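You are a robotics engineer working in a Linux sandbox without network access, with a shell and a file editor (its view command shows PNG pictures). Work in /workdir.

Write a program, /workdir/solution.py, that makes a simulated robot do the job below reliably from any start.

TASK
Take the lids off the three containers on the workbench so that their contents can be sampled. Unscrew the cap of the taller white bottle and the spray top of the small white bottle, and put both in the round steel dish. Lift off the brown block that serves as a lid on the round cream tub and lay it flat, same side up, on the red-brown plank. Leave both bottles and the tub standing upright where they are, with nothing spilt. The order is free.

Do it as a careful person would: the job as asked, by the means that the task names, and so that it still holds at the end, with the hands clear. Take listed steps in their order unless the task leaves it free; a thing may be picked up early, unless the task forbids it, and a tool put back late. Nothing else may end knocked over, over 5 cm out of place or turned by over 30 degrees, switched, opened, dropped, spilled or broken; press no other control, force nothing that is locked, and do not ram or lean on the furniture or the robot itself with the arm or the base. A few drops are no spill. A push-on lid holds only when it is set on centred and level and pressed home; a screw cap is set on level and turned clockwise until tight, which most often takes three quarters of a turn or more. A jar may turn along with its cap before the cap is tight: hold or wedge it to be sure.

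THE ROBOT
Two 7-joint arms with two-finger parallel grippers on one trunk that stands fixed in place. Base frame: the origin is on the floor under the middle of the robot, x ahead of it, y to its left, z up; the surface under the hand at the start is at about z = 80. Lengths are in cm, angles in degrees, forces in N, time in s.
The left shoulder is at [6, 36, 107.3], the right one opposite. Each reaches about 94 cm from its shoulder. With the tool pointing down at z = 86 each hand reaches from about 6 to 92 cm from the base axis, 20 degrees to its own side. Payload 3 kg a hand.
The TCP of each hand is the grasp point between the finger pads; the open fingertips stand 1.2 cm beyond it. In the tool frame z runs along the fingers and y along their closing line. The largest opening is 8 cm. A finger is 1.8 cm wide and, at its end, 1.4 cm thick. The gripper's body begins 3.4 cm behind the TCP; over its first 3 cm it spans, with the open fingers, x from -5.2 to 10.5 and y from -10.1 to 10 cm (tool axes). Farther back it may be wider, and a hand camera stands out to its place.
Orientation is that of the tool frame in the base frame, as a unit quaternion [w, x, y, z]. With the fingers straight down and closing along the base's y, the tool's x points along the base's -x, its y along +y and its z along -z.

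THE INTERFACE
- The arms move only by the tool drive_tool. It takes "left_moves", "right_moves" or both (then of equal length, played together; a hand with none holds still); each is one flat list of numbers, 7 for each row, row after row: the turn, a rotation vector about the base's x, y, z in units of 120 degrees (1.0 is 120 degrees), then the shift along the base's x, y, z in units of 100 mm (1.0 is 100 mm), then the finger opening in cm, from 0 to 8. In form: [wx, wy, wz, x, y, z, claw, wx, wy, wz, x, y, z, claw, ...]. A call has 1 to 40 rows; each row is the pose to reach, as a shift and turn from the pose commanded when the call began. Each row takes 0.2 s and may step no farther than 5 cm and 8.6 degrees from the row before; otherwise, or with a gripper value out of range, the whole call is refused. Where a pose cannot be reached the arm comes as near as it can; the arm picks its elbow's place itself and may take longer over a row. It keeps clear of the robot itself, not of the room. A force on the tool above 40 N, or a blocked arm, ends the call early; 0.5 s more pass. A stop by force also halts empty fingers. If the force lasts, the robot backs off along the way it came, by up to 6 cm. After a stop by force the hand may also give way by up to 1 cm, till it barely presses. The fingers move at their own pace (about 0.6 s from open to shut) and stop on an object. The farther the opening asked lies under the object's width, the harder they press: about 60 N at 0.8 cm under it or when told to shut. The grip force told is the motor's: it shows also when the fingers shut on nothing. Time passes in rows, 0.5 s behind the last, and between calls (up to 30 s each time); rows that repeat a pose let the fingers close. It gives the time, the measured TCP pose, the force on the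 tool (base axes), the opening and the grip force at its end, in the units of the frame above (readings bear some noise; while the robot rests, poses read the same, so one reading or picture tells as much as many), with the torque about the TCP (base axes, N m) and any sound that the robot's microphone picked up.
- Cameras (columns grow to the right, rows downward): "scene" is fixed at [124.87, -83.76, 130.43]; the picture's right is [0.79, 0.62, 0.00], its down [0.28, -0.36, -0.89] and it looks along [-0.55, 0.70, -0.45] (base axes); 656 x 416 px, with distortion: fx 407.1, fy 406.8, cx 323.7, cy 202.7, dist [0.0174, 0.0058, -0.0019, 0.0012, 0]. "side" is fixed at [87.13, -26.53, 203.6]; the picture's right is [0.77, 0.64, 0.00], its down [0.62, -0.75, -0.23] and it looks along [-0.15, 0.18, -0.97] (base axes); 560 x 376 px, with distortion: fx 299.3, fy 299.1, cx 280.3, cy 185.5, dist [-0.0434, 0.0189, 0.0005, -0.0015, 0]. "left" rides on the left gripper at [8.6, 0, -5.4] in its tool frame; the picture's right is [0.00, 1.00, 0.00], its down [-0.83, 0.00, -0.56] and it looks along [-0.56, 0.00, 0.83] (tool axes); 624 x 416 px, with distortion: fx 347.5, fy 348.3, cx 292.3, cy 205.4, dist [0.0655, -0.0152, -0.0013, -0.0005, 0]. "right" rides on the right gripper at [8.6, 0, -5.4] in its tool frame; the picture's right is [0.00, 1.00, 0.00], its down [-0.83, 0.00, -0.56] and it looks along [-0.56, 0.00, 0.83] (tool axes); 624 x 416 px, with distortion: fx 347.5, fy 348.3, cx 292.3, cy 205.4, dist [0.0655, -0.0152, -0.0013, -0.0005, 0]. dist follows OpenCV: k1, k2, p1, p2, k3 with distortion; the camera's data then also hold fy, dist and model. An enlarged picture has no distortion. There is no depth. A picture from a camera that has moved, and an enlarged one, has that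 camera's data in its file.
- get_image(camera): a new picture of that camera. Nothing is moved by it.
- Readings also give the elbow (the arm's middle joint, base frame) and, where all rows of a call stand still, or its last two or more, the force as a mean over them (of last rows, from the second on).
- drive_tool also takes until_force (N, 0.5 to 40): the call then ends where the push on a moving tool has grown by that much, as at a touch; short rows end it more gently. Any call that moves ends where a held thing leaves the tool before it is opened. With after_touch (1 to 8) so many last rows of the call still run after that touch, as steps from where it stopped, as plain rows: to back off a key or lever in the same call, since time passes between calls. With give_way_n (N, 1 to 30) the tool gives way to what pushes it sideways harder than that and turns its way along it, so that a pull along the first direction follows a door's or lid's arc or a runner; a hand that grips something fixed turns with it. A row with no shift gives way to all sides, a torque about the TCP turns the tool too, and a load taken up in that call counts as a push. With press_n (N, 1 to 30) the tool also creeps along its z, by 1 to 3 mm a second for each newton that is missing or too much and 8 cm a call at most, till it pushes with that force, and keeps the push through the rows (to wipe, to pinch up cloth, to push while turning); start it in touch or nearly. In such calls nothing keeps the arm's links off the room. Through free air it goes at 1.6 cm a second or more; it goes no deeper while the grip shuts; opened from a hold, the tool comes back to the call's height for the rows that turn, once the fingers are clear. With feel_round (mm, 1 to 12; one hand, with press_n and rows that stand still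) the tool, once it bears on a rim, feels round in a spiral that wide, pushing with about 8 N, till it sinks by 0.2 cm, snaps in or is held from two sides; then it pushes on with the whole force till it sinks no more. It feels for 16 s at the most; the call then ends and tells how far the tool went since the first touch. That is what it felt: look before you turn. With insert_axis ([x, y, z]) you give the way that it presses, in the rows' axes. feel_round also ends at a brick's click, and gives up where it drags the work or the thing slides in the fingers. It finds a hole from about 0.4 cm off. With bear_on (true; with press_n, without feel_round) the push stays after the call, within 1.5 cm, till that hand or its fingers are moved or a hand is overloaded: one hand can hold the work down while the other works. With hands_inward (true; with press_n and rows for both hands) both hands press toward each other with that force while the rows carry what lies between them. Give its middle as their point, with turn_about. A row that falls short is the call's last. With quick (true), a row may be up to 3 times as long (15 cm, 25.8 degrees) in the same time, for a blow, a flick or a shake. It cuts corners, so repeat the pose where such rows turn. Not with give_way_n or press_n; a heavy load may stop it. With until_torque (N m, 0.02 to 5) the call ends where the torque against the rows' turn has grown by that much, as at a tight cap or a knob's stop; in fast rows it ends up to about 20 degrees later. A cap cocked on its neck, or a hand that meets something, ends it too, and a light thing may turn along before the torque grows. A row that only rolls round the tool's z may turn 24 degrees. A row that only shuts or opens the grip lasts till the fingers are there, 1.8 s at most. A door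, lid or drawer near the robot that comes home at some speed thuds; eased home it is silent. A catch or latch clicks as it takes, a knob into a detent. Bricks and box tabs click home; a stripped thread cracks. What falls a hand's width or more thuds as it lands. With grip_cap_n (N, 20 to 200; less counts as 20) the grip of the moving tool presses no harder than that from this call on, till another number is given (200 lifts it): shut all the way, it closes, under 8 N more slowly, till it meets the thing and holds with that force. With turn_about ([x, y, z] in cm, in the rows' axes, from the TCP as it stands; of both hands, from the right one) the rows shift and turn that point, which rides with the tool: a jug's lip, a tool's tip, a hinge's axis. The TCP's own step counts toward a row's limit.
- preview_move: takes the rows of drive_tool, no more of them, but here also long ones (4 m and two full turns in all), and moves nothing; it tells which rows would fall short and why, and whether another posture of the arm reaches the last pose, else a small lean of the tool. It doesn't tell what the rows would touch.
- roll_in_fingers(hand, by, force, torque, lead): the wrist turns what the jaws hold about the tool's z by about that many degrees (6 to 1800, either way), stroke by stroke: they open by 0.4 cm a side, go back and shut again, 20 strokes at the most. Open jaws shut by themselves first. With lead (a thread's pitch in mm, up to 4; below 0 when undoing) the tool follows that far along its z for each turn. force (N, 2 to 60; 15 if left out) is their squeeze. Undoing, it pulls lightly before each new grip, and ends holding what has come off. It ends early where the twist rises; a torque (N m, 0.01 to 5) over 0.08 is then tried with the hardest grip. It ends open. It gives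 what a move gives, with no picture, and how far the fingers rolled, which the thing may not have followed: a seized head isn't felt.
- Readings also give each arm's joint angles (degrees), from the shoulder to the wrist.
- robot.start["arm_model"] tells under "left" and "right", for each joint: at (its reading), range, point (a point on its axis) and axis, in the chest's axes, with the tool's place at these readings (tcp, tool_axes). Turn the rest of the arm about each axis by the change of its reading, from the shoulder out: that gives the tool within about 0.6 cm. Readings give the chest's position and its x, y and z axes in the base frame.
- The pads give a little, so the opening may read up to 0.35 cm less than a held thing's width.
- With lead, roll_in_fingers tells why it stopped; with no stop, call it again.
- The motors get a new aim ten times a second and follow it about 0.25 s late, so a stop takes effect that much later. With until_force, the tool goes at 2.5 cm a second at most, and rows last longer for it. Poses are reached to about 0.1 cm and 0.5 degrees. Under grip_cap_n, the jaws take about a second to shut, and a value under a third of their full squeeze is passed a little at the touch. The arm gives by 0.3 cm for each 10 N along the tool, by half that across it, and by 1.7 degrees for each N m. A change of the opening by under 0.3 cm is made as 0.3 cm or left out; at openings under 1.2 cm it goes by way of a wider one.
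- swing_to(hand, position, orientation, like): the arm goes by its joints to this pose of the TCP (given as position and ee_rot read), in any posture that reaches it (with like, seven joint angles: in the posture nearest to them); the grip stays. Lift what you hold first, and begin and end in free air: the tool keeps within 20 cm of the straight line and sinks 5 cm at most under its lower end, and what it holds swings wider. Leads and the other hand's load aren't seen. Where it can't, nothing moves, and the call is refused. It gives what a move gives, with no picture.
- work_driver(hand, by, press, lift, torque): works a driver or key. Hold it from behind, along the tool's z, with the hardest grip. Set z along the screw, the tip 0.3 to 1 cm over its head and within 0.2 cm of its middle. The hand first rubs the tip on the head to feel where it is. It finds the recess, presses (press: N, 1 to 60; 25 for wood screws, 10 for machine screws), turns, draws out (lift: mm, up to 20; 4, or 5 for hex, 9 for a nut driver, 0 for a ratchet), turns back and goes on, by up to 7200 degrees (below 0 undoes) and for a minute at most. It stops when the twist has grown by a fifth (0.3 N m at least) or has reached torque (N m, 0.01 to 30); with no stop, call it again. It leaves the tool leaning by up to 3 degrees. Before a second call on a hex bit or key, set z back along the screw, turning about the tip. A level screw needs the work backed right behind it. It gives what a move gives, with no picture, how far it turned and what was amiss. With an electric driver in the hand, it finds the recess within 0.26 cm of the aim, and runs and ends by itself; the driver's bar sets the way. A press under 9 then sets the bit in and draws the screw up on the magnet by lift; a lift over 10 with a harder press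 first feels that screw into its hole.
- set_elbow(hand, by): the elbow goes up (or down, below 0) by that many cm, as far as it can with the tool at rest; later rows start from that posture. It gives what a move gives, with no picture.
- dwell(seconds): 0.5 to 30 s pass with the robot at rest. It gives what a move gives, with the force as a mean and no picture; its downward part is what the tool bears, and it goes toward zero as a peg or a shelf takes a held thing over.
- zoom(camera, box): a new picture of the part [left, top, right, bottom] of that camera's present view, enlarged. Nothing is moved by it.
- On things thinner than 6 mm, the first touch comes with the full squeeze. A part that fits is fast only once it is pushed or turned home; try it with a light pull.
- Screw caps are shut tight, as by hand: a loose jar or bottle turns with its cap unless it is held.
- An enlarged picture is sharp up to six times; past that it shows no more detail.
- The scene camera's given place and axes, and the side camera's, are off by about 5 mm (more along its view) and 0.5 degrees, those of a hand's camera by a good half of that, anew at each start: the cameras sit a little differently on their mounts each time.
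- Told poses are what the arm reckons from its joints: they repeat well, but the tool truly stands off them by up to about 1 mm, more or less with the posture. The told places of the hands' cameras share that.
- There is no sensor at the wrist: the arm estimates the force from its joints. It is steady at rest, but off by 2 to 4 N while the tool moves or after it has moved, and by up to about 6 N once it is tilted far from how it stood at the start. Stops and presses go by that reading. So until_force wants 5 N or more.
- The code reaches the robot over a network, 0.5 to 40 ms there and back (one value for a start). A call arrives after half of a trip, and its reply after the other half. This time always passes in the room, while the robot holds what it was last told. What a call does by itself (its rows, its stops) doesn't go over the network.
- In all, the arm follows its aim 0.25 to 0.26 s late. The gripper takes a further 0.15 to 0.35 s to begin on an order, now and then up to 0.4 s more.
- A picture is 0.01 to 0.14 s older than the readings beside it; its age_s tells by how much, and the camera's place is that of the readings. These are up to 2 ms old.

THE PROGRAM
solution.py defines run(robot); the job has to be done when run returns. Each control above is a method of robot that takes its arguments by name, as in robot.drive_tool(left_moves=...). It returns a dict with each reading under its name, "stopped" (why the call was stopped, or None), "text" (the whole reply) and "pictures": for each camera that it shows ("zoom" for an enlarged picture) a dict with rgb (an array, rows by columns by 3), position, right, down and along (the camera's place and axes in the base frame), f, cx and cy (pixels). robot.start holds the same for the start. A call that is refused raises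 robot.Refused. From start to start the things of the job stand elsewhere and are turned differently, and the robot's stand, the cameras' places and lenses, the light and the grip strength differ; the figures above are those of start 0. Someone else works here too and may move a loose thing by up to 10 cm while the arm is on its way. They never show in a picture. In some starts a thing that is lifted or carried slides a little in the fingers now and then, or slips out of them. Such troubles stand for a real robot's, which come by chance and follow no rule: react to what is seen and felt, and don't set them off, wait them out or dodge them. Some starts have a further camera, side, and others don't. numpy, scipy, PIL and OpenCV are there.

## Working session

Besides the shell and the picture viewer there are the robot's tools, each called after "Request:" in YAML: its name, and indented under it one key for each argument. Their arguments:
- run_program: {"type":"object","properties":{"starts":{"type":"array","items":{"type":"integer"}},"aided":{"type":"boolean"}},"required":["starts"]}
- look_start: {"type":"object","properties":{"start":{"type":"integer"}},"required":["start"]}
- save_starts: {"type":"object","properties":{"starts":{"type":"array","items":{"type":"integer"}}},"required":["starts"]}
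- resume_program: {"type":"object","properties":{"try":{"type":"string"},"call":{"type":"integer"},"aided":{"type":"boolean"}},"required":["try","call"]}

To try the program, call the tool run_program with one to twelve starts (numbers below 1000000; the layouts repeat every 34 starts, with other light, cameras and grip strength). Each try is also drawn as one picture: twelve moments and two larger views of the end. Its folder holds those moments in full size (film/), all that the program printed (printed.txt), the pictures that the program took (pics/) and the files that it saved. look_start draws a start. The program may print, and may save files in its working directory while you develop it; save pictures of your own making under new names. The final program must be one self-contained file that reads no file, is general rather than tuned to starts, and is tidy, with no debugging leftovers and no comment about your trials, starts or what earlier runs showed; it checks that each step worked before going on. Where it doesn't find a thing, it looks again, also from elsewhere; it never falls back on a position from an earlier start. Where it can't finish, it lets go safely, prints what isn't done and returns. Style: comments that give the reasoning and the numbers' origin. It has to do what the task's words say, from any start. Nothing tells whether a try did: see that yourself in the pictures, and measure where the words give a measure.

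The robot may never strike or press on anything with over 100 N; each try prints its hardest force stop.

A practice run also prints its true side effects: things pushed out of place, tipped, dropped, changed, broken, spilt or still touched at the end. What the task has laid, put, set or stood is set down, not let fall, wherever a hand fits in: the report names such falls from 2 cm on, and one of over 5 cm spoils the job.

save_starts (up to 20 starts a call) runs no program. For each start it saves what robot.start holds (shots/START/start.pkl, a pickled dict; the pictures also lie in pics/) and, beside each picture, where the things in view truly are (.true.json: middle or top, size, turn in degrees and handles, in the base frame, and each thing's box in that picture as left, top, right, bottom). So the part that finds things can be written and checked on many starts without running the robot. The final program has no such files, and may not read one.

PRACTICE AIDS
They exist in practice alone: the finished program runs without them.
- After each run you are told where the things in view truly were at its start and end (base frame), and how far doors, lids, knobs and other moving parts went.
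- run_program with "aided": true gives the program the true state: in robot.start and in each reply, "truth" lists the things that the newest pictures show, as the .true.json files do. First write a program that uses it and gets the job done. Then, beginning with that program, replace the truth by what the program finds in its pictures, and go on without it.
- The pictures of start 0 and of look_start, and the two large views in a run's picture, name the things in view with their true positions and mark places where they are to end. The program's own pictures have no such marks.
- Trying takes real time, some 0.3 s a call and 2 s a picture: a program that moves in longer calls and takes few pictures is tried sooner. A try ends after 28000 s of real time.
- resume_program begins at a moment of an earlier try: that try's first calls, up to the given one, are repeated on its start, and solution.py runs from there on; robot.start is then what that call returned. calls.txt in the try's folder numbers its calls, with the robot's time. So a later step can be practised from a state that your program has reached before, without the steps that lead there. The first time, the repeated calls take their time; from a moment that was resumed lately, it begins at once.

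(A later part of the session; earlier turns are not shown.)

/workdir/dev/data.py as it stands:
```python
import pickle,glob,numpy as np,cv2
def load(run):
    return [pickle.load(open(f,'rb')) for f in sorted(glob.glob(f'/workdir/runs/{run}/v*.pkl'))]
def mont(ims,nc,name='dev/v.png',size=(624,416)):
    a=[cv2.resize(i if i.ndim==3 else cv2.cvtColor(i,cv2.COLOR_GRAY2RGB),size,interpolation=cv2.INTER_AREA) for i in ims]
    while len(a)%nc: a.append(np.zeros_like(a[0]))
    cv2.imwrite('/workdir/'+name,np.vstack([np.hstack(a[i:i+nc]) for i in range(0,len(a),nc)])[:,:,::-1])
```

```bash
cd /workdir && cat src/3_vision*
```

```text
# ---------------------------------------------------------------- pictures

def lathe(*profile):
    """Points on a round, convex part, from its (radius, height) pairs."""
    angles = np.linspace(0, 2 * np.pi, 48, endpoint=False)
    return np.vstack([np.c_[r * np.cos(angles), r * np.sin(angles), np.full(len(angles), z)] for r, z in profile])


def cuboid(size):
    return box_surface(size * [-0.5, -0.5, 0], size * [0.5, 0.5, 1], 2.5)


def lying(parts, droop):
    """The parts on their side, with the axis along x and its far end drooping by that many degrees."""
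    parts = [part @ turn("y", 90 + droop).T for part in parts]
    low, high = np.vstack(parts).min(0), np.vstack(parts).max(0)
    return [part - [(low[0] + high[0]) / 2, 0, low[2]] for part in parts]


@dataclass(frozen=True, eq=False)
class Shape:
    parts: list         # convex parts as points, from the middle of the foot
    colour: str         # the map of a View in which it stands out
    slack: float        # how far off its outline may be at the first, coarse search
    headings: tuple = (0,)


TALL_BODY = [lathe((2.25, 0), (2.45, 0.25), (2.45, 10.4), (1.15, 12.7)), lathe((1.35, 12.95), (1.35, 13.15))]
SPRAY_BODY = [lathe((1.8, 0), (1.9, 0.15), (1.9, 7.7), (0.95, 8.9))]
CAP = [lathe((1.4, 0), (1.4, 1.5), (1.3, 1.6))]
SPRAY_TOP = [lathe((1.2, 0), (1.2, 1.25), (1.05, 1.4)), lathe((0.78, 1.8), (0.78, 3.0), (0.65, 3.15))]

# A top may stand or lie.  On its side, the spray top rests on collar and button, at 15 degrees.
SHAPES = {
    "tall bottle": [Shape(TALL_BODY + [part + 13.5 * UP for part in CAP], "pale", 0.6)],
    "spray bottle": [Shape(SPRAY_BODY + [part + 9.1 * UP for part in SPRAY_TOP], "pale", 0.5)],
    "open tall bottle": [Shape(TALL_BODY + [lathe((1.15, 13.15), (1.15, 14.8))], "pale", 0.6)],
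    "open spray bottle": [Shape(SPRAY_BODY + [lathe((0.95, 8.9), (0.95, 10.2))], "pale", 0.5)],
    "tub": [Shape([lathe((3.35, 0), (3.82, TUB_HEIGHT))], "pale", 0.8)],
    "dish": [Shape([lathe((4.2, 0), (7.0, 3.8))], "pale", 1.0)],
    "plank": [Shape([cuboid(PLANK)], "red", 1.8, tuple(range(0, 180, 10)))],
    "block": [Shape([cuboid(BLOCK)], "cork", 0.9, tuple(range(0, 180, 15)))],
    "cap": [Shape(CAP, "pale", 0.4), Shape(lying(CAP, 0), "pale", 0.4, tuple(range(0, 180, 30)))],
    "spray top": [Shape(SPRAY_TOP, "pale", 0.4), Shape(lying(SPRAY_TOP, 15), "pale", 0.4, tuple(range(0, 360, 30)))],
}

# What a top in the dish may cover, where its place is known from the hand that set it down.  The
# spray top is held at a slant, and shifts by up to 1 as it rights itself.
COVERS = {"cap": Shape([lathe((1.9, 0), (1.9, 2.0))], "pale", 0.4),
          "spray top": Shape([lathe((2.3, 0), (2.3, 3.3))], "pale", 0.4)}


def sample(image, pixels):
    """The image's values at the pixels (..., 2); NaN outside it."""
    flat = np.clip(pixels, -9, 9999).astype(np.float32).reshape(len(pixels), -1, 2)
    return cv2.remap(image, flat, None, cv2.INTER_LINEAR, borderValue=np.nan).reshape(pixels.shape[:-1])


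class View:
    """A hand camera's picture, rid of distortion, as maps that are 0 on the bench and near 1 on the
    things.  They come from logarithms of colour ratios less the bench's own, so that brightness,
    shadows and the camera's colour cast drop out."""

    def __init__(self, picture, mount, robot_balls):
        self.told = np.array(picture["position"]), np.column_stack([picture[k] for k in ("right", "down", "along")])
        self.mount = mount          # the camera's shift and turn from its told place; shared by its views
        self.f = np.array([picture["f"], picture.get("fy", picture["f"])])
        self.centre = np.array([picture["cx"], picture["cy"]])
        matrix = np.array([[self.f[0], 0, self.centre[0]], [0, self.f[1], self.centre[1]], [0, 0, 1]])
        rgb = picture["rgb"].astype(np.float32)
        source = cv2.initUndistortRectifyMap(matrix, np.array(picture.get("dist", np.zeros(5)), float), None, matrix,
                                             rgb.shape[1::-1], cv2.CV_32FC1)
        rgb = cv2.remap(rgb, *source, cv2.INTER_LINEAR, borderMode=cv2.BORDER_REPLICATE)
        self.hidden = np.uint8(cv2.remap(np.ones(rgb.shape[:2], np.float32), *source, cv2.INTER_LINEAR) < 1)
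        self.settle()
        for ball in robot_balls:
            self.hide_ball(ball[:3], ball[3])

        red, green, blue = np.moveaxis(np.log(cv2.GaussianBlur(rgb, (0, 0), 0.6) + 8), 2, 0)
        orange, yellow = red - blue, green - (red + blue) / 2
        # The bench is the commonest orange thing in view; the plank, as orange, is 0.2 less yellow.
        bench = (self.hidden == 0) & (orange > 0.7 * np.percentile(orange[self.hidden == 0], 85))
        bench &= yellow > np.percentile(yellow[bench], 80) - 0.08
        orange, yellow = orange - np.median(orange[bench]), yellow - np.median(yellow[bench])
        sharp = np.abs(green - cv2.GaussianBlur(green, (0, 0), 2.0))
        speckle = cv2.GaussianBlur(cv2.medianBlur(sharp, 5), (0, 0), 1.0)
        cork = np.clip(cv2.GaussianBlur(yellow, (0, 0), 1.0) / 0.05, -0.5, 1) + np.clip(speckle / 0.03, 0, 1)
        # Each map is scaled by the contrast that its things have against the bench.
        self.maps = {"pale": np.clip(-orange / 0.55, -0.1, 1), "red": np.clip(-yellow / 0.15, 0, 1),
                     "cork": cork / 2, "grey": green, "sharp": sharp}

    def settle(self):
        """Take up the mount's present estimate."""
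        self.position = self.told[0] + self.told[1] @ self.mount[:3]
        self.axes = self.told[1] @ Rotation.from_rotvec(self.mount[3:], degrees=True).as_matrix()

    def depth(self, points):
        return (points - self.position) @ self.axes[:, 2]

    def project(self, points):
        local = (points - self.position) @ self.axes
        return local[..., :2] / np.maximum(local[..., 2:], 0.01) * self.f + self.centre

    def on_bench(self, pixels):
        rays = np.c_[(pixels - self.centre) / self.f, np.ones(len(pixels))] @ self.axes.T
        return self.position[:2] + rays[:, :2] * (BENCH - self.position[2]) / rays[:, 2:]

    def hide_ball(self, centre, radius):
        points = centre + radius * BALL
        points = points[self.depth(points) > 1.0]
        if len(points) > 2:
            cv2.fillConvexPoly(self.hidden, cv2.convexHull(np.int32(self.project(points))), 1)

    def hulls(self, shape, place):
        """Each part's silhouette as (corners in the room, corners in the picture)."""
        hulls = []
        for part in shape.parts:
            points = part @ turn("z", place[2]).T + at_height(place, place[3])
            points = points[self.depth(points) > 2.0]
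            if len(points) > 2:
                pixels = self.project(points).astype(np.float32)
                order = cv2.convexHull(pixels, returnPoints=False)[:, 0]
                hulls.append((points[order], pixels[order]))
        return hulls

    def outline(self, shape, place, count):
        """About count points in the room that lie on a thing's silhouette, and its outward normals
        in the picture there."""
        hulls = self.hulls(shape, place)
        points, normals = [np.zeros((0, 3))], [np.zeros((0, 2))]
        sides = [np.linalg.norm(np.roll(corners, -1, 0) - corners, axis=1) for corners, _ in hulls]
        for i, (corners, pixels) in enumerate(hulls):
            ends = np.cumsum(sides[i])
            at = np.arange(0, ends[-1] - 1e-6, sides[0].sum() / count)
            k = np.searchsorted(ends, at, side="right")
            edge, flat = (np.roll(corners, -1, 0) - corners)[k], (np.roll(pixels, -1, 0) - pixels)[k]
            found = corners[k] + edge * (1 - (ends[k] - at) / sides[i][k])[:, None]
            free = [all(cv2.pointPolygonTest(other, pixel, True) < -1 for j, (_, other) in enumerate(hulls) if j != i)
                    for pixel in self.project(found).tolist()]
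            points.append(found[free])
            normals.append(unit(flat[free][:, ::-1] * [1, -1]))
        return np.vstack(points), np.vstack(normals)

    def masked(self, colour, others=()):
        """A map with NaN where the robot or one of the other things (shape, place) is."""
        hidden = np.zeros_like(self.hidden)
        for shape, place in others:
            for _, pixels in self.hulls(shape, place):
                cv2.fillConvexPoly(hidden, np.int32(np.round(pixels)), 1)
        hidden = cv2.dilate(hidden, np.ones((3, 3), np.uint8)) | self.hidden
        return np.where(hidden, np.float32(np.nan), self.maps[colour])


BALL = unit(box_surface((-1, -1, -1), (1, 1, 1), 0.7))


def calibrate(views, mounts):
    """Find how the hand cameras really sit, from marks on the bench that several pictures show.
    The pictures are laid flat on the bench; a patch must then fall on the same spot in each."""
    cell, half, reach = 0.125, 20, 12           # patches 5 wide, sought within 1.5
    grid = np.stack(np.meshgrid(np.arange(40, 105, cell), np.arange(-70, 85, cell), BENCH, indexing="ij"), -1)[:, :, 0]
    flats = []
    for view in views:
        texture = view.maps["grey"] - cv2.GaussianBlur(view.maps["grey"], (0, 0), 5)
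        bare = (view.hidden == 0) & (view.maps["pale"] < 0.3) & (cv2.blur(view.maps["red"], (15, 15)) < 0.5)
        bare = cv2.erode(np.uint8(bare), np.ones((7, 7), np.uint8))
        flat = sample(np.where(bare, texture, np.float32(np.nan)), view.project(grid))
        flat[view.depth(grid) > 70] = np.nan
        flats.append(flat)
    matches = []
    for a, b in itertools.combinations(range(len(views)), 2):
        pairs = []
        for i, j in itertools.product(*(range(half + reach, size - half - reach, 30) for size in grid.shape[:2])):
            patch = flats[a][i - half:i + half + 1, j - half:j + half + 1]
            field = flats[b][i - half - reach:i + half + reach + 1, j - half - reach:j + half + reach + 1]
            if np.isfinite(patch).all() and np.isfinite(field).all():
                score = cv2.matchTemplate(field, patch, cv2.TM_CCOEFF_NORMED)
                _, best, _, (v, u) = cv2.minMaxLoc(score)
                if best > 0.55 and 0 < min(u, v) and max(u, v) < 2 * reach:
                    off = [u + vertex(*score[u - 1:u + 2, v]) - reach, v + vertex(*score[u, v - 1:v + 2]) - reach, 0]
                    pairs.append([views[a].project(grid[i, j]), views[b].project(grid[i, j] + cell * np.array(off))])
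        if pairs:
            matches.append((views[a], views[b], np.array(pairs)))

    def misfit(values):
        mounts[:] = values.reshape(mounts.shape)
        for view in views:
            view.settle()
        # Marks are found to about 0.1; the task gives the mounts' spread as 0.3 and 0.3 degrees.
        gaps = [(a.on_bench(pairs[:, 0]) - b.on_bench(pairs[:, 1])).ravel() / 0.1 for a, b, pairs in matches]
        return np.concatenate([*gaps, values / 0.3])

    misfit(least_squares(misfit, np.zeros(mounts.size), loss="soft_l1").x)
    return matches  #dev


def vertex(before, peak, after):
    """Where the parabola through three values one step apart has its top, from the middle one."""
    return np.clip((after - before) / np.maximum(2 * (2 * peak - before - after), 1e-9), -0.5, 0.5)


@dataclass
class Fit:
    shape: Shape
    place: np.ndarray
    support: float      # share of the visible outline along which the pictures show an edge
    seen: float         # how much of the outline is visible, summed over the pictures
    blank: float = 0.0  # share of the visible outline of a pale thing that is pale on both sides


def fit_outline(scenes, shape, place, reach):
    """Move a thing's outline onto the edges in the scenes (view, map), from up to reach away."""
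    start, place = place, np.array(place, float)
    for spread in (reach, reach / 2, reach / 4, 0.25, 0.25):
        slopes, offsets, strong, blank, tolerances, seen = [], [], [], [], [], 0.0
        for view, image in scenes:
            points, normals = view.outline(shape, place, 160)
            pixels = view.project(points)
            visible = np.isfinite(sample(image, pixels)) if len(points) else []
            if np.sum(visible) < 8:
                continue
            share = 1 / len(points)
            points, normals, pixels = points[visible], normals[visible], pixels[visible]
            scale = view.f[0] / np.median(view.depth(points))           # pixels a cm
            gap = int(np.clip(0.1 * scale, 1, 3)) + 1 + (shape.colour == "cork")
            span = int(max(3, spread * scale))
            steps = np.arange(-span - gap - 1, span + gap + 2)
            profile = sample(image, pixels[:, None] + steps[:, None] * normals[:, None])
            drop = profile[:, :-2 * gap] - profile[:, 2 * gap:]
            clear = np.isfinite(drop[:, span + 1])
            drop = np.nan_to_num(drop)
            steps = steps[gap:-gap]
            k = 1 + np.argmax((drop * np.exp(-0.5 * (steps / span) ** 2))[:, 1:-1], axis=1)
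            rows = np.arange(len(k))
            offset = steps[k] + vertex(drop[rows, k - 1], drop[rows, k], drop[rows, k + 1])
            # How far each point's pixel goes along its normal for a cm in x or y, or a degree.
            swirl = np.radians(np.cross(UP, points - at_height(place, 0))) * (len(shape.headings) > 1)
            slope = [((view.project(points + 0.01 * move) - pixels) * normals).sum(1) / 0.01
                     for move in ([1, 0, 0] * np.ones(3), [0, 1, 0] * np.ones(3), swirl)]
            slopes.append(np.column_stack(slope)[clear])
            offsets.append(offset[clear])
            strong.append(drop[rows, k][clear] > 0.12)
            blank.append(~(profile[clear] < 0.5).any(1) & (shape.colour == "pale"))
            tolerances.append(np.full(clear.sum(), max(1.3, 0.22 * shape.slack * scale) + (shape.colour == "cork")))
            seen += share * clear.sum()
        if not seen:
            return Fit(shape, place, 0.0, 0.0)
        slopes, offsets, strong, blank, tolerances = map(np.concatenate, (slopes, offsets, strong, blank, tolerances))
        # Robust least squares; a weak pull toward the start settles what the pictures leave open.
        step, stay = np.zeros(3), np.diag([4.0, 4.0, 0.1])
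        for loosen in (4, 2, 1, 1):
            weights = strong / tolerances ** 2 / (1 + ((offsets - slopes @ step) / (loosen * tolerances)) ** 2) ** 2
            weighted = slopes.T * weights
            step = np.linalg.solve(weighted @ slopes + stay, weighted @ offsets + stay @ (start - place)[:3])
        place[:3] += step
    matched = strong & (np.abs(offsets - slopes @ step) < tolerances)
    return Fit(shape, place, float(matched.mean()), seen, float(np.mean(blank & ~matched)))


def search(scenes, shape, low, high, foot):
    """The likeliest places for a thing between the corners low and high, best first: those where its
    colour fills the outline and stops there.  The outline hardly changes over a tile of 10 by 10."""
    cell = min(1.0, shape.slack * 1.25)
    spots = np.stack(np.meshgrid(*(np.arange(a, b + cell, cell) for a, b in zip(low, high))), -1).reshape(-1, 2)
    middles = np.c_[spots, np.full(len(spots), BENCH + foot + shape.parts[0][:, 2].mean())]
    tiles = np.unique((spots - low) // 10, axis=0, return_inverse=True)[1].ravel()
    scores = np.zeros((len(spots), len(shape.headings)))
    for view, image in scenes:
        inner = sample(image, view.project(middles))
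        hopeful = ~(inner < 0.2) & (np.abs(view.project(middles) / view.centre - 1).max(1) < 1.3)
        for tile in np.unique(tiles[hopeful]):
            chosen = np.flatnonzero(hopeful & (tiles == tile))
            anchor = spots[chosen].mean(0)
            for k, heading in enumerate(shape.headings):
                points, normals = view.outline(shape, [*anchor, heading, foot], 40)
                if len(points):
                    pixels = view.project(points + np.c_[spots[chosen] - anchor, np.zeros(len(chosen))][:, None])
                    across = normals * (shape.slack * view.f[0] / view.depth(points))[:, None]
                    drop = sample(image, pixels - across) - sample(image, pixels + across)
                    scores[chosen, k] += np.nansum(np.clip(drop, -0.35, 0.35), axis=1) / len(points)
    places = []
    while len(places) < 4 and scores.max() > 0.08:
        i, k = np.unravel_index(np.argmax(scores), scores.shape)
        places.append(np.array([*spots[i], shape.headings[k], foot]))
        scores[np.linalg.norm(spots - spots[i], axis=1) < 3 * shape.slack] = 0
    return places
```

```bash
cd /workdir && cat src/4_plan*; cat dev/exp_stat.py; cat dev/plank2.py
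```

```text
# ---------------------------------------------------------------- planning

HOLD_Z = 5.9        # the level hand's back box hangs 5.2 under the TCP, which leaves it 0.7 over the bench
STAND_OFF = 2.5     # the level hand comes down this far short of the bottle, then moves in
HOVER_Z = 23.0      # TCP height at which the hand, level or pointing down, clears the tallest thing (15.1)
CARRY_LIFT = 0.4    # a bottle is carried this far over the bench, so that it would stay upright if it slid


def posts_of(things, without=()):
    """The things (name: place) as upright posts: rows of x, y, radius and the top's z."""
    posts = []
    for name, (x, y, heading, foot) in things.items():
        if name in without:
            continue
        if name in POSTS:
            posts += [(x, y, radius, BENCH + foot + top) for radius, top in POSTS[name]]
        else:
            size, count = (PLANK, 8) if name == "plank" else (BLOCK, 3)
            piece = size[0] / count
            for s in (np.arange(count) - (count - 1) / 2) * piece:
                centre = np.array([x, y]) + s * direction(heading)[:2]
                posts.append((*centre, np.hypot(piece, size[1]) / 2, BENCH + foot + size[2]))
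    return np.array(posts).reshape(-1, 4)


def raised(pose, height):
    return at_height(pose[0], height), pose[1]


# (TCP short of a spot, TCP height) at which that is in the middle of the picture: the camera sits
# 8.6 behind and 5.4 over the TCP and looks 34 degrees forward from straight down.
NEAR_VIEWS = ((15, 30), (8, 30), (22, 38))
HIGH_VIEWS = ((22, 38), (14, 38))


def viewpoints(xy, headings, ranges=NEAR_VIEWS):
    return [(at_height(xy[:2] - back * direction(heading)[:2], height), pointing_down(heading))
            for back, height in ranges for heading in headings]


@dataclass
class Opening:
    """How the two hands work on a bottle."""
    merit: float
    hold_heading: float
    hold_joints: np.ndarray     # right arm, hovering over its stand-off
    turn_heading: float         # left hand at the start of a stroke
    turn_lean: float
    stroke: int
    turn_joints: np.ndarray     # left arm, hovering over the top


def hold_poses(xy, heading):
    """Hover, stand-off and grasp of the holding hand."""
    grasp = at_height(xy, HOLD_Z), pointing_level(heading)
    short = grasp[0] - STAND_OFF * direction(heading), grasp[1]
    return [raised(short, HOVER_Z), short, grasp]


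def plan_strokes(left, bottle, xy, heading, posts, holder):
    """The longest stroke of the left hand over a bottle that is held along heading.  Its closing
    line stays within 45 degrees of square to the holder, so that the fingers miss that one's camera."""
    top = at_height(xy, bottle.grip_z)
    offsets = np.arange(-45, 46, 15)
    plans = []
    for facing, lean in ((heading, bottle.lean), (heading + 180, -bottle.lean)):
        poses = [(top, pointing_down(facing + offset, lean)) for offset in offsets]
        free = hand_clearance(poses, posts) >= MARGIN
        spans = [(a, b) for a, b in itertools.combinations(range(len(poses)), 2) if b - a >= 3 and free[a:b + 1].all()]
        for a, b in sorted(spans, key=lambda span: span[0] - span[1]):
            way = along([raised(poses[a], HOVER_Z), poses[a]])[:-1] + poses[a:b + 1]
            way += along([poses[b], raised(poses[b], HOVER_Z)])[1:]
            found = left.best_path(way, posts, holder)
            if found:
                stroke = int(offsets[b] - offsets[a])
                plans.append((found[0] + stroke / 45, facing + offsets[a], lean, stroke, found[1][0]))
                break
    return max(plans, key=lambda plan: plan[0], default=None)


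def plan_opening(left, right, bottle, xy, posts):
    """The best way to hold and unscrew a bottle at xy, or None."""
    holds = []
    for heading in range(-20, 121, 10):
        poses = hold_poses(xy, heading)
        if hand_clearance(poses[1:], posts).min() >= MARGIN:
            found = right.best_path(along(poses)[::-1], posts)
            if found:
                holds.append((found[0], heading, found[1]))
    plans = []
    for merit, heading, path in sorted(holds, key=lambda hold: -hold[0]):
        strokes = plan_strokes(left, bottle, xy, heading, posts, (right.balls(path[0])[0], right.radius))
        if strokes:
            plans.append(Opening(merit + strokes[0], heading, path[-1], *strokes[1:]))
        if len(plans) == 3:
            break
    return max(plans, key=lambda plan: plan.merit, default=None)


def plan_shift(left, bottle, start, end, posts, is_bare):
    """How the left hand carries a bottle by its top from start to end: (poses, joints at hover).

    It moves along the closing line only.  Should the bottle slide down and scrape the bench, the
    pads' flat faces then keep it upright; across that line it would swing in them like a hinge.
    Where the straight way is barred, it goes round a corner and turns there."""
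    start, end = np.array(start[:2]), np.array(end[:2])
    aside = direction(bearing(end - start) % 180 + 90)[:2]       # alike both ways: the way back undoes the turn
    # To or from a tight spot, a way that is no tighter will do.
    ends = np.array([at_height(start, 0), at_height(end, 0)])
    margin = min(MARGIN, post_clearance(ends, bottle.radius, posts) - 0.05)
    for detour, lean in itertools.product((0, 4, -4, 8, -8), (0, -20, 20)):
        corners = [start, (start + end) / 2 + detour * aside, end] if detour else [start, end]
        legs = list(zip(corners, corners[1:]))
        line = np.vstack([np.linspace(at_height(a, 0), at_height(b, 0), 20) for a, b in legs])
        if post_clearance(line, bottle.radius, posts) < margin or not all(map(is_bare, corners[1:-1])):
            continue
        plans = []
        for facing in (90, -90):
            poses = [(at_height(xy, bottle.grip_z), pointing_down(bearing(b - a) + facing, lean))
                     for a, b in legs for xy in (a, b)]
            way = along([raised(poses[0], HOVER_Z), *poses, raised(poses[-1], HOVER_Z)], step=2.5)
            found = hand_clearance(way, posts).min() >= MARGIN and left.best_path(way, posts)
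            if found:
                plans.append((found[0], poses, found[1][0]))
        if plans:
            return max(plans, key=lambda plan: plan[0])[1:]
    return None


def plan_station(left, right, bottle, xy, posts, is_bare):
    """The nearest bare spot to which a bottle can be carried and where it can be opened with room to spare."""
    fallback = None
    wider = posts + [0, 0, 0.7, 0]      # the bottle may come to stand a little off the spot
    for reach in (4, 7, 10, 14, 18, 23, 29):
        if fallback and reach > 2 * fallback[1]:
            break
        plans = []
        for heading in range(90, 331, 30):
            spot = np.asarray(xy[:2]) + reach * direction(heading)[:2]
            opening = is_bare(spot) and plan_opening(left, right, bottle, spot, wider)
            if opening and all(plan_shift(left, bottle, a, b, wider, is_bare) for a, b in ((xy, spot), (spot, xy))):
                plans.append((opening.merit, spot))
        if plans:
            merit, spot = max(plans, key=lambda plan: plan[0])
            if merit > 8.0:             # of 12 at most: gaps of 2 and more, joints with slack, long strokes
                return spot
            fallback = fallback or (spot, reach)
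    return fallback and fallback[0]


def low_way(start, goal, spin, lowest, posts, load):
    """From the pose start to over the spot goal, turning by spin on the way.  The load (balls in
    the tool frame) comes down as early as it and the hand clear the posts by 1.5, which allows for
    its sliding in the fingers; should it slip out, it then has little way to fall."""
    balls = np.vstack([HAND, load])
    shift = np.r_[goal[:2] - start[0][:2], 0.0]
    steps = np.linspace(0, 1, 2 + int(max(np.linalg.norm(shift) / 2.0, abs(spin) / 8)))
    way = [(start[0] + shift * t, turn("z", spin * t) @ start[1]) for t in steps]
    heights = np.full(len(way), lowest)
    for i, pose in enumerate(way):
        while heights[i] < HOVER_Z and hand_clearance([raised(pose, heights[i])], posts, balls)[0] < 1.5:
            heights[i] += 0.5
    heights = np.maximum.accumulate(np.maximum(heights, np.r_[heights[0], heights[:-1]])[::-1])[::-1]
    return [raised(pose, height) for pose, height in zip(way, heights)]


BLOCK_GRIP = 1.75   # TCP over the block's underside: the fingertips end 0.5 over the tub, which is the wider


def block_grip(things):
    """The TCP height at which the block is taken, and that of its lowest edge.  One that has slipped
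    out by the plank may lean on that one's edge; the fingertips then stay 0.25 over the plank."""
    block = things["block"]
    by_plank = (np.abs(offset_from(things["plank"], block)) < PLANK[:2] / 2 + BLOCK[0] / 2 + 1).all()
    if by_plank and block[3] < TUB_HEIGHT:
        return PLANK[2] + 1.2 + 0.25, 0.0
    return block[3] + BLOCK_GRIP, block[3]


def block_way(grasp, things, shift, spin):
    """From the grasp to the pose in which the block lies on the plank, shift from its middle."""
    block, plank = things["block"], things["plank"]
    height, foot = block_grip(things)
    corners = cuboid(BLOCK) @ turn("z", block[2]).T + at_height(block, foot)
    load = np.c_[(corners - grasp[0]) @ grasp[1], np.zeros(len(corners))]
    goal = at_height(plank, 0) + shift * direction(plank[2]) + turn("z", spin) @ (grasp[0] - at_height(block, 0))
    way = low_way(grasp, goal, spin, PLANK[2] + height - foot + 1.5, posts_of(things, ("block", "plank")), load)
    return way + [raised(way[-1], PLANK[2] + BLOCK_GRIP)]


def plan_block(right, things):
    """How the right hand takes the block and lays it along the plank, as near the middle as it
    reaches: (grasp pose, shift along the plank, turn of the block, joints at hover), or None."""
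    block, plank = things["block"], things["plank"]
    posts = posts_of(things, ("block", "plank") + ("tub",) * int(block[3] > PLANK[2]))
    align = (plank[2] - block[2] + 90) % 180 - 90
    toward = np.sign((right.shoulder[:2] - plank[:2]) @ direction(plank[2])[:2])
    # Leaning, and gripping 3 off the middle to that side, add reach and get the hand past a
    # neighbour.  Beyond these angles its camera would meet the plank, or its body the block.
    grips = [(lean, 0) for lean in (0, -12, 12, -24, 24)], [(35, 0), (-24, -3), (24, 3), (35, 3)]
    for shift, lean, off in ((shift, *grip) for kind in grips for shift in (0, 3, 6, 9, 11.5, -4, -8) for grip in kind):
        plans = []
        for heading, spin in itertools.product((block[2], block[2] + 180), (align, align - 180 * np.sign(align))):
            grasp = at_height(block, block_grip(things)[0]) + off * direction(heading), pointing_down(heading, lean)
            way = block_way(grasp, things, toward * shift, spin)
            poses = along([raised(grasp, HOVER_Z), grasp, *way[:-1:2], way[-1], raised(way[-1], HOVER_Z)])
            found = hand_clearance(poses, posts).min() >= MARGIN and right.best_path(poses, posts)
            if found:
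                plans.append((found[0] - abs(spin) / 90, grasp, toward * shift, spin, found[1][0]))
        if plans:
            return max(plans, key=lambda plan: plan[0])[1:]
    return None


TOP_LOAD = np.array([[0.0, 0.0, 0.0, 1.5]])     # a screw top between the pads, as a ball
DISH_GRIP = DISH_FLOOR + 1.5    # TCP height for setting a top down; the fingertips stay just off the floor


def plan_dish(left, start, joints, things, taken, right):
    """The left hand's way from start to a free place in the dish, or None.  taken lists the places
    of tops that lie there; right is the other arm (its balls' centres and radii)."""
    dish, heading = things["dish"], bearing(-start[1][:, 0])
    posts = posts_of(things, ("dish", "cap", "spray top"))
    low = right[0][:, 2] < BENCH + HOVER_Z
    holder = np.c_[right[0][low, :2], right[1][low], right[0][low, 2] + right[1][low]]
    plans = []
    for spin in sorted(range(-120, 121, 30), key=abs):
        # 1.6 from the middle along the pads, so that the fingers stay on the floor (radius 3.9).
        side = 1.6 * direction(heading + spin)[:2]
        gaps = [min([distance(dish[:2] + s * side, other) for other in taken], default=4.0) for s in (1, -1)]
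        spot = dish[:2] + (side if gaps[0] >= gaps[1] else -side)
        way = low_way(start, spot, spin, 4.0, np.vstack([posts_of(things, ("cap", "spray top")), holder]), TOP_LOAD)
        down = way[-1][0], pointing_down(heading + spin)
        way += [down, raised(down, DISH_GRIP)]
        found = left.best_path(along([*way[::2], way[-1], raised(down, HOVER_Z)]), posts, right, joints)
        if found:
            plans.append((found[0] + 4 * min(max(gaps), 3.1) - abs(spin) / 90, way))
    return max(plans, key=lambda plan: plan[0])[1] if plans else None


def plan_pickup(left, name, things):
    """How the left hand takes a top off the bench: (grasp pose, joints at hover), or None.  The
    pads close across the way it lies; beside a bottle the hand leans away from that."""
    top, posts = things[name], posts_of(things, [name])
    for askew, lean in sorted(itertools.product((0, 20, -20, 45, -45, 70, -70, 90), (0, 15, -15, 30, -30, 45)),
                              key=lambda choice: abs(choice[0]) + abs(choice[1])):
        plans = []
        for heading in (top[2] + askew, top[2] + askew + 180):
            axes = pointing_down(heading, lean)
            # The fingertips (1.2 long, 0.9 to each side) end 0.15 over the bench.
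            grasp = at_height(top, top[3] + 0.15 - 1.2 * axes[2, 2] + 0.9 * abs(axes[2, 0])), axes
            poses = along([raised(grasp, HOVER_Z), grasp], step=2.5)
            found = hand_clearance(poses, posts).min() >= MARGIN / 2 and left.best_path(poses, posts - [0, 0, 0.5, 0])
            if found:
                plans.append((found[0], grasp, found[1][0]))
        if plans:
            return max(plans, key=lambda plan: plan[0])[1:]
    return None


def run(robot):
    job=Job(robot); L,R=job.left,job.right; R.claw=8.0
    job.things.update({'tall bottle':np.array([76.9,13.3,0,0]),'tub':np.array([73,-10,0,0.]),'dish':np.array([59.8,32,0,0])})
    W=3.8; rng=np.random.default_rng(SEED); out=open('stat.txt','w')
    def truth():
        t=[t for t in robot.get_image(camera='right')['truth'] if t['name']=='small spray bottle'][0]
        return np.array(t['centre']),t.get('turn',t.get('turned',0)),t
    def shut(k):
        st=[]
        def c(o,f=None):
            R.claw=o; st.append(R.drive([R.aim],**({'grip_cap_n':f} if f else {})))
        if k in (1,3): c(W+0.4)
        if k in (2,3): c(0.0,20)
        if k==4: c(W+0.4); c(W-0.15)
        c(0.0,200); return any(st)
    def cure(heading):
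        p=truth()[0]; top=at_height(p,10.05); axes=pointing_down(heading,22)
        L.set_claw(4.4); L.visit([raised((top,axes),HOVER_Z)]); L.go((top+4.5*UP,axes)); L.descend((top,axes)); L.set_claw(2.8); L.set_claw(0.0,force=200)
        home=R.aim; R.set_claw(8.0); fs=[]
        for i in range(5):
            f=R.read('contact_force')@R.aim[1][:,1]; fs.append(round(f))
            if abs(f)<6: break
            R.drive([(R.aim[0]-0.5*np.sign(f)*R.aim[1][:,1],R.aim[1])])
        R.drive([home]); L.release(); L.rise()
        return fs
    p,_,t=truth()
    for i,(k,dx,dy,yaw) in enumerate(CASES(rng)):
        if i:
            dy=dy*np.sign(9.3-p[1])-0.22
            R.go((at_height(p,HOLD_Z)+dx*direction(yaw)+dy*direction(yaw+90),pointing_level(yaw)))
        stop=shut(k); gap=float(R.read('finger_gap')); aim=R.aim
        R.set_claw(gap+1.0); R.nudge(-2.5*aim[1][:,2],step=0.8)
        q,_,t=truth(); drag=p[0]-q[0]; lock=drag>1.5; note=''
        if lock: R.go(aim,step=0.8); note=cure(yaw); q,_,t=truth()
        else: R.set_claw(8.0)
        print(i,k,f'dx {dx:.2f} dy {dy:.2f} yaw {yaw:.1f} turn {t["yaw"]} gap {gap} drag {drag:.1f}','STOP'*stop,'LOCK'*int(lock),note,q.round(1),t['tilt'],file=out,flush=True)
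        p=q
        if t['tilt']>10 or abs(p[0]-65.7)>3: break
import sys,glob,pickle; sys.path.insert(0,'/workdir/dev')
from vis import *
rows=[];ims=[]
for run in sorted(glob.glob('runs/*_start*')):
    fs=sorted(glob.glob(run+'/v0*.pkl'))
    if len(fs)<13: continue
    try: D0=pickle.load(open(fs[0],'rb')); kins={s:Kinematics(D0,s) for s in SIDES}
    except Exception as e: continue
    for f in fs[10:22]:
        d=pickle.load(open(f,'rb'))
        if 'mounts' in d and 'confirm' in d.get('tag','') and d['side']=='right' and 5.5<d['right_finger_gap']<6.6 and 'plank' in d['things']:
            v=mkview(d,'right',kins,d['mounts']); job=FakeJob(); job.things.update(d['things']); e=Eyes(job); sh=SHAPES['plank'][0]
            sc=e.scenes([v],'plank','red'); fit=fit_outline(sc,sh,d['things']['plank'],3.6); rows.append((fit.support,fit.seen,f))
            pts,_=v.outline(sh,fit.place,160); im=np.nan_to_num(sc[0][1],nan=.5); im=cv2.cvtColor(np.uint8(255*im),cv2.COLOR_GRAY2BGR)//2+d['pictures']['right']['rgb'][...,::-1]//2
            for p in v.project(pts): cv2.circle(im,tuple(np.int32(np.clip(p,-99,999)).tolist()),3,(0,255,0),-1)
            ims.append((fit.support,cv2.resize(im,(468,312)))); break
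print(len(rows),' '.join(f'{s:.2f}/{v:.2f}' for s,v,f in sorted(rows)))
print([r[2] for r in sorted(rows)[:3]])
cv2.imwrite('dev/v.png',np.hstack([i for _,i in sorted(ims,key=lambda x:x[0])[4:7]]))
```

```bash
cd /workdir && cat dev/exp_left2.py; echo ------; cat dev/probe2.py; echo -----; cat dev/logger.py; echo ------; cat dev/vis.py; echo -----; ls dev; ls runs | tail -40
```

```text
def run(robot):
    start=dict(robot.start)
    job=Job(robot); L,R=job.left,job.right; R.claw=0.0
    job.things.update({'tall bottle':np.array([76.9,13.3,0,0]),'tub':np.array([73,-10,0,0.]),'dish':np.array([59.8,32,0,0])})
    def show(tag):
        r=dict(job.reading); t=[t for t in robot.get_image(camera='right').get('truth',[]) if t['name']=='small spray bottle']
        print(f"{tag:10s}",'STOP' if r['stopped'] else '','L',r['left_position'],r['left_contact_force'],r['left_finger_gap'],'R',r['right_position'],r['right_contact_force'],r['right_finger_gap'],r['right_finger_force'],[(t['centre'],t['tilt']) for t in t])
    R.set_claw(4.75); show('open')
    neck=at_height((65.7,8.9),10.65); axes=pointing_down(0,22)
    L.set_claw(4.0)
    L.visit([raised((neck,axes),HOVER_Z)]); L.go((neck+4.5*UP,axes)); L.descend((neck,axes)); L.set_claw(2.4); L.set_claw(0.0,force=200); show('neck')
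    R.set_claw(8.0); show('claw 8')
    for k in range(4):
        R.drive([(R.aim[0]+[0,-0.8,0],R.aim[1])]); show(f'pull {k}')
        if np.linalg.norm(R.read('contact_force'))<6: break
------
def run(robot):
    r=robot.start; print(r['stopped'],r['left_position'],r['left_contact_force'],r['left_wrist_torque'],r['left_finger_gap'],'| R',r['right_position'],r['right_contact_force'])
-----


NAMES={'refill bottle':'tall bottle','small spray bottle':'spray bottle','steel parts dish':'dish','screw tub':'tub','sanding block':'block','hardwood plank':'plank','bottle cap':'cap','sprayer collar':'spray top'}
def flog(*a):
    with open('log.txt','a') as f: print(*a,file=f)
DEV={'n':0,'k':0,'all':{},'fits':''}
def truth_of(r):
    return {NAMES[t['name']]:t for t in r.get('truth',[]) if t['name'] in NAMES}
def log(eyes,tag,name,fits):
    if tag=='dish': return flog(f"     p{DEV['k']} sharp {name} s{fits:.3f} v1")
    A=DEV['all']; fits=sorted(fits,key=lambda f:-f.support)
    def d(f): return f"s{f.support/max(.01,1-f.blank*(tag!='find')):.2f} v{f.seen:.1f}"+(f" e{distance(f.place,A[name]['centre']):.2f}" if name in A else '')
    if tag=='find': flog(f"   find p{DEV['k']} {name}:",' | '.join(f"{f.place.round(1)} {f.shape.colour}{len(f.shape.headings)} "+d(f) for f in fits[:2]))
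    elif tag=='follow': flog(f"     p{DEV['k']} {name} {d(fits[0])}")
    elif fits[0].seen>=.4 and fits[0].support<.6: flog(f"     p{DEV['k']} passing {name} {d(fits[0])}")
def dbg(tag,v,hand):
    if tag=='step': flog('STEP',v,'call',DEV['n'],'t',hand.rig.reading['t'])
    elif tag=='released':
        if v in TOPS: hand.rig.eyes.snap(hand)
    else: flog('     ',tag,v if isinstance(v,str) else round(v,2),hand.read('contact_force'),hand.read('wrist_torque')[2],hand.read('finger_gap'))
def instrument(job):
    import pickle,traceback
    call=job.call; DEV['all'].update(truth_of(job.reading)); pickle.dump(job.robot.start,open('v000.pkl','wb'))
    def wrapped(control,**a):
        hands=(job.left,job.right); before={h.side:h.pose for h in hands}
        out=call(control,**a); DEV['n']+=1; r=job.reading; T=truth_of(r); P=DEV['all']
        where='/'.join(f.name for f in traceback.extract_stack()[-5:-1])
        if out and not('touch_down' in where and '40' not in out): flog('   STOP call',DEV['n'],where,out[:110])
        for k,t in T.items():
            if k in P:
                c0,c1=np.array(P[k]['centre']),np.array(t['centre'])
                near=[h for h in hands if np.linalg.norm(before[h.side][0]-c0)<9 and h.claw==0]
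                ds=[np.linalg.norm(c1-c0)]+[np.linalg.norm((c1-h.pose[0])@h.pose[1]-(c0-before[h.side][0])@before[h.side][1]) for h in near]
                if min(ds)>0.45 and not(k=='spray top' and c1[2]<82 and min(ds)<1.2):
                    flog('JUMP call',DEV['n'],where,k,'held' if near else '',round(min(ds),1),P[k]['centre'],t['centre'],t['tilt'])
        P.update(T)
        if control=='get_image':
            DEV['k']+=1
            d={k:v for k,v in r.items() if k!='text'}; d.update(all=dict(P),tag=where,side=a['camera'],things=dict(job.things),opened=set(job.opened),mounts=job.eyes.mounts.copy())
            pickle.dump(d,open(f"v{DEV['k']:03d}.pkl",'wb'))
        return out
    job.call=wrapped
------
import sys,time; sys.path.insert(0,'/workdir/dev')
from data import *
for f in('1_head','2_kin','3_vision','4_plan','3b_eyes'): exec(compile(open(f'/workdir/src/{f}.py').read(),f,'exec'))
SIDES=('left','right')
def pose_of(d,s):
    w,x,y,z=d[s+'_ee_rot']; return np.array(d[s+'_position']),Rotation.from_quat([x,y,z,w]).as_matrix()
def mkview(d,side,kins,mounts):
    o=SIDES[side=='left']; k=kins[o]
    C=[k.balls(np.array(d[o+'_joint angles']))[0][k.link<7]]; R=[k.radius[k.link<7]+1.0]
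    H=HAND[(HAND[:,2]<-3)]; C.append(placed(H,pose_of(d,o))); R.append(H[:,3]+1.0)
    for s in SIDES:
        F=finger_balls(d[s+'_finger_gap']); C.append(placed(F,pose_of(d,s))); R.append(F[:,3])
    return View(d['pictures'][side],mounts[SIDES.index(side)],np.c_[np.vstack(C),np.concatenate(R)])
def setup(run):
    D=load(run); kins={s:Kinematics(D[0],s) for s in SIDES}; mounts=np.zeros((2,6))
    V=[mkview(D[0],s,kins,mounts) for s in SIDES]+[mkview(d,d['side'],kins,mounts) for d in D[1:] if d['tag']=='survey']
    return D,kins,mounts,V
def tplace(t,k=None):
    return np.array([*t['centre'][:2],t['yaw'],max(0,t['foot_top_z'][0]-80)])
RUNS=['016_start2']+[f'017_start{s}' for s in(3,6,7,8,9,11,12,13,16,19)]

class FakeJob:
    def __init__(s): s.things={}; s.opened=set(); s.lost=set()
    def knows(s,n): return n in s.things and n not in s.lost
    def in_dish(s,lid): return lid in TOPS and s.knows(lid) and s.things[lid][3]==DISH_FLOOR
def log(e,tag,name,fits):
    e.last_fits=fits if tag=='dish' else sorted(fits,key=lambda f:-f.support)
def setup2(run):
    D=load(run); kins={s:Kinematics(D[0],s) for s in SIDES}; mounts=D[9]['mounts'].copy()
    return D,kins,mounts,[mkview(d,d['side'],kins,mounts) for d in D[1:9]]
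-----
base.py
build.sh
build_aided.sh
cling.py
data.py
ed.py
endcheck.py
exp_left.py
exp_left2.py
exp_stat.py
f1.py
final_a.py
final_b.py
final_c.py
grid.py
hs.py
inj_blockonly.py
inj_drop.py
inj_lift.py
inj_move.py
inj_move2.py
inj_near.py
kin.py
lib0.py
logger.py
m_left.png
m_scene.png
m_side.png
mont.py
o0.txt
o1.txt
plank1.py
plank2.py
probe.py
probe2.py
probe3.py
probe4.py
probe5.py
statsum.py
stub_eyes.py
sum.py
t1.py
t2.py
t3.py
t4.py
t5.py
t6.py
t7.py
tab.py
v.png
v1.py
v10.py
v11.py
v2.py
v3.py
v4.py
v5.py
v6.py
v7.py
v8.py
v9.py
vis.py
043_start1050
043_start1051
043_start1052
043_start1053
044_start1051
045_start1051
046_start1051
047_start1051
048_start1051
049_start1051
050_start1033
051_start1051
052_start1033
053_start1054
053_start1055
053_start1056
053_start1057
053_start1058
053_start1059
053_start1060
053_start1061
053_start1062
053_start1063
053_start1067
053_start1085
054_start1067
055_start1067
056_start1067
057_start1067
058_start1067
059_start1067
060_start1067
061_start1067
062_start1067
063_start1055
064_start1067
065_start1067
066_start1055
067_start1055
068_start1085
```

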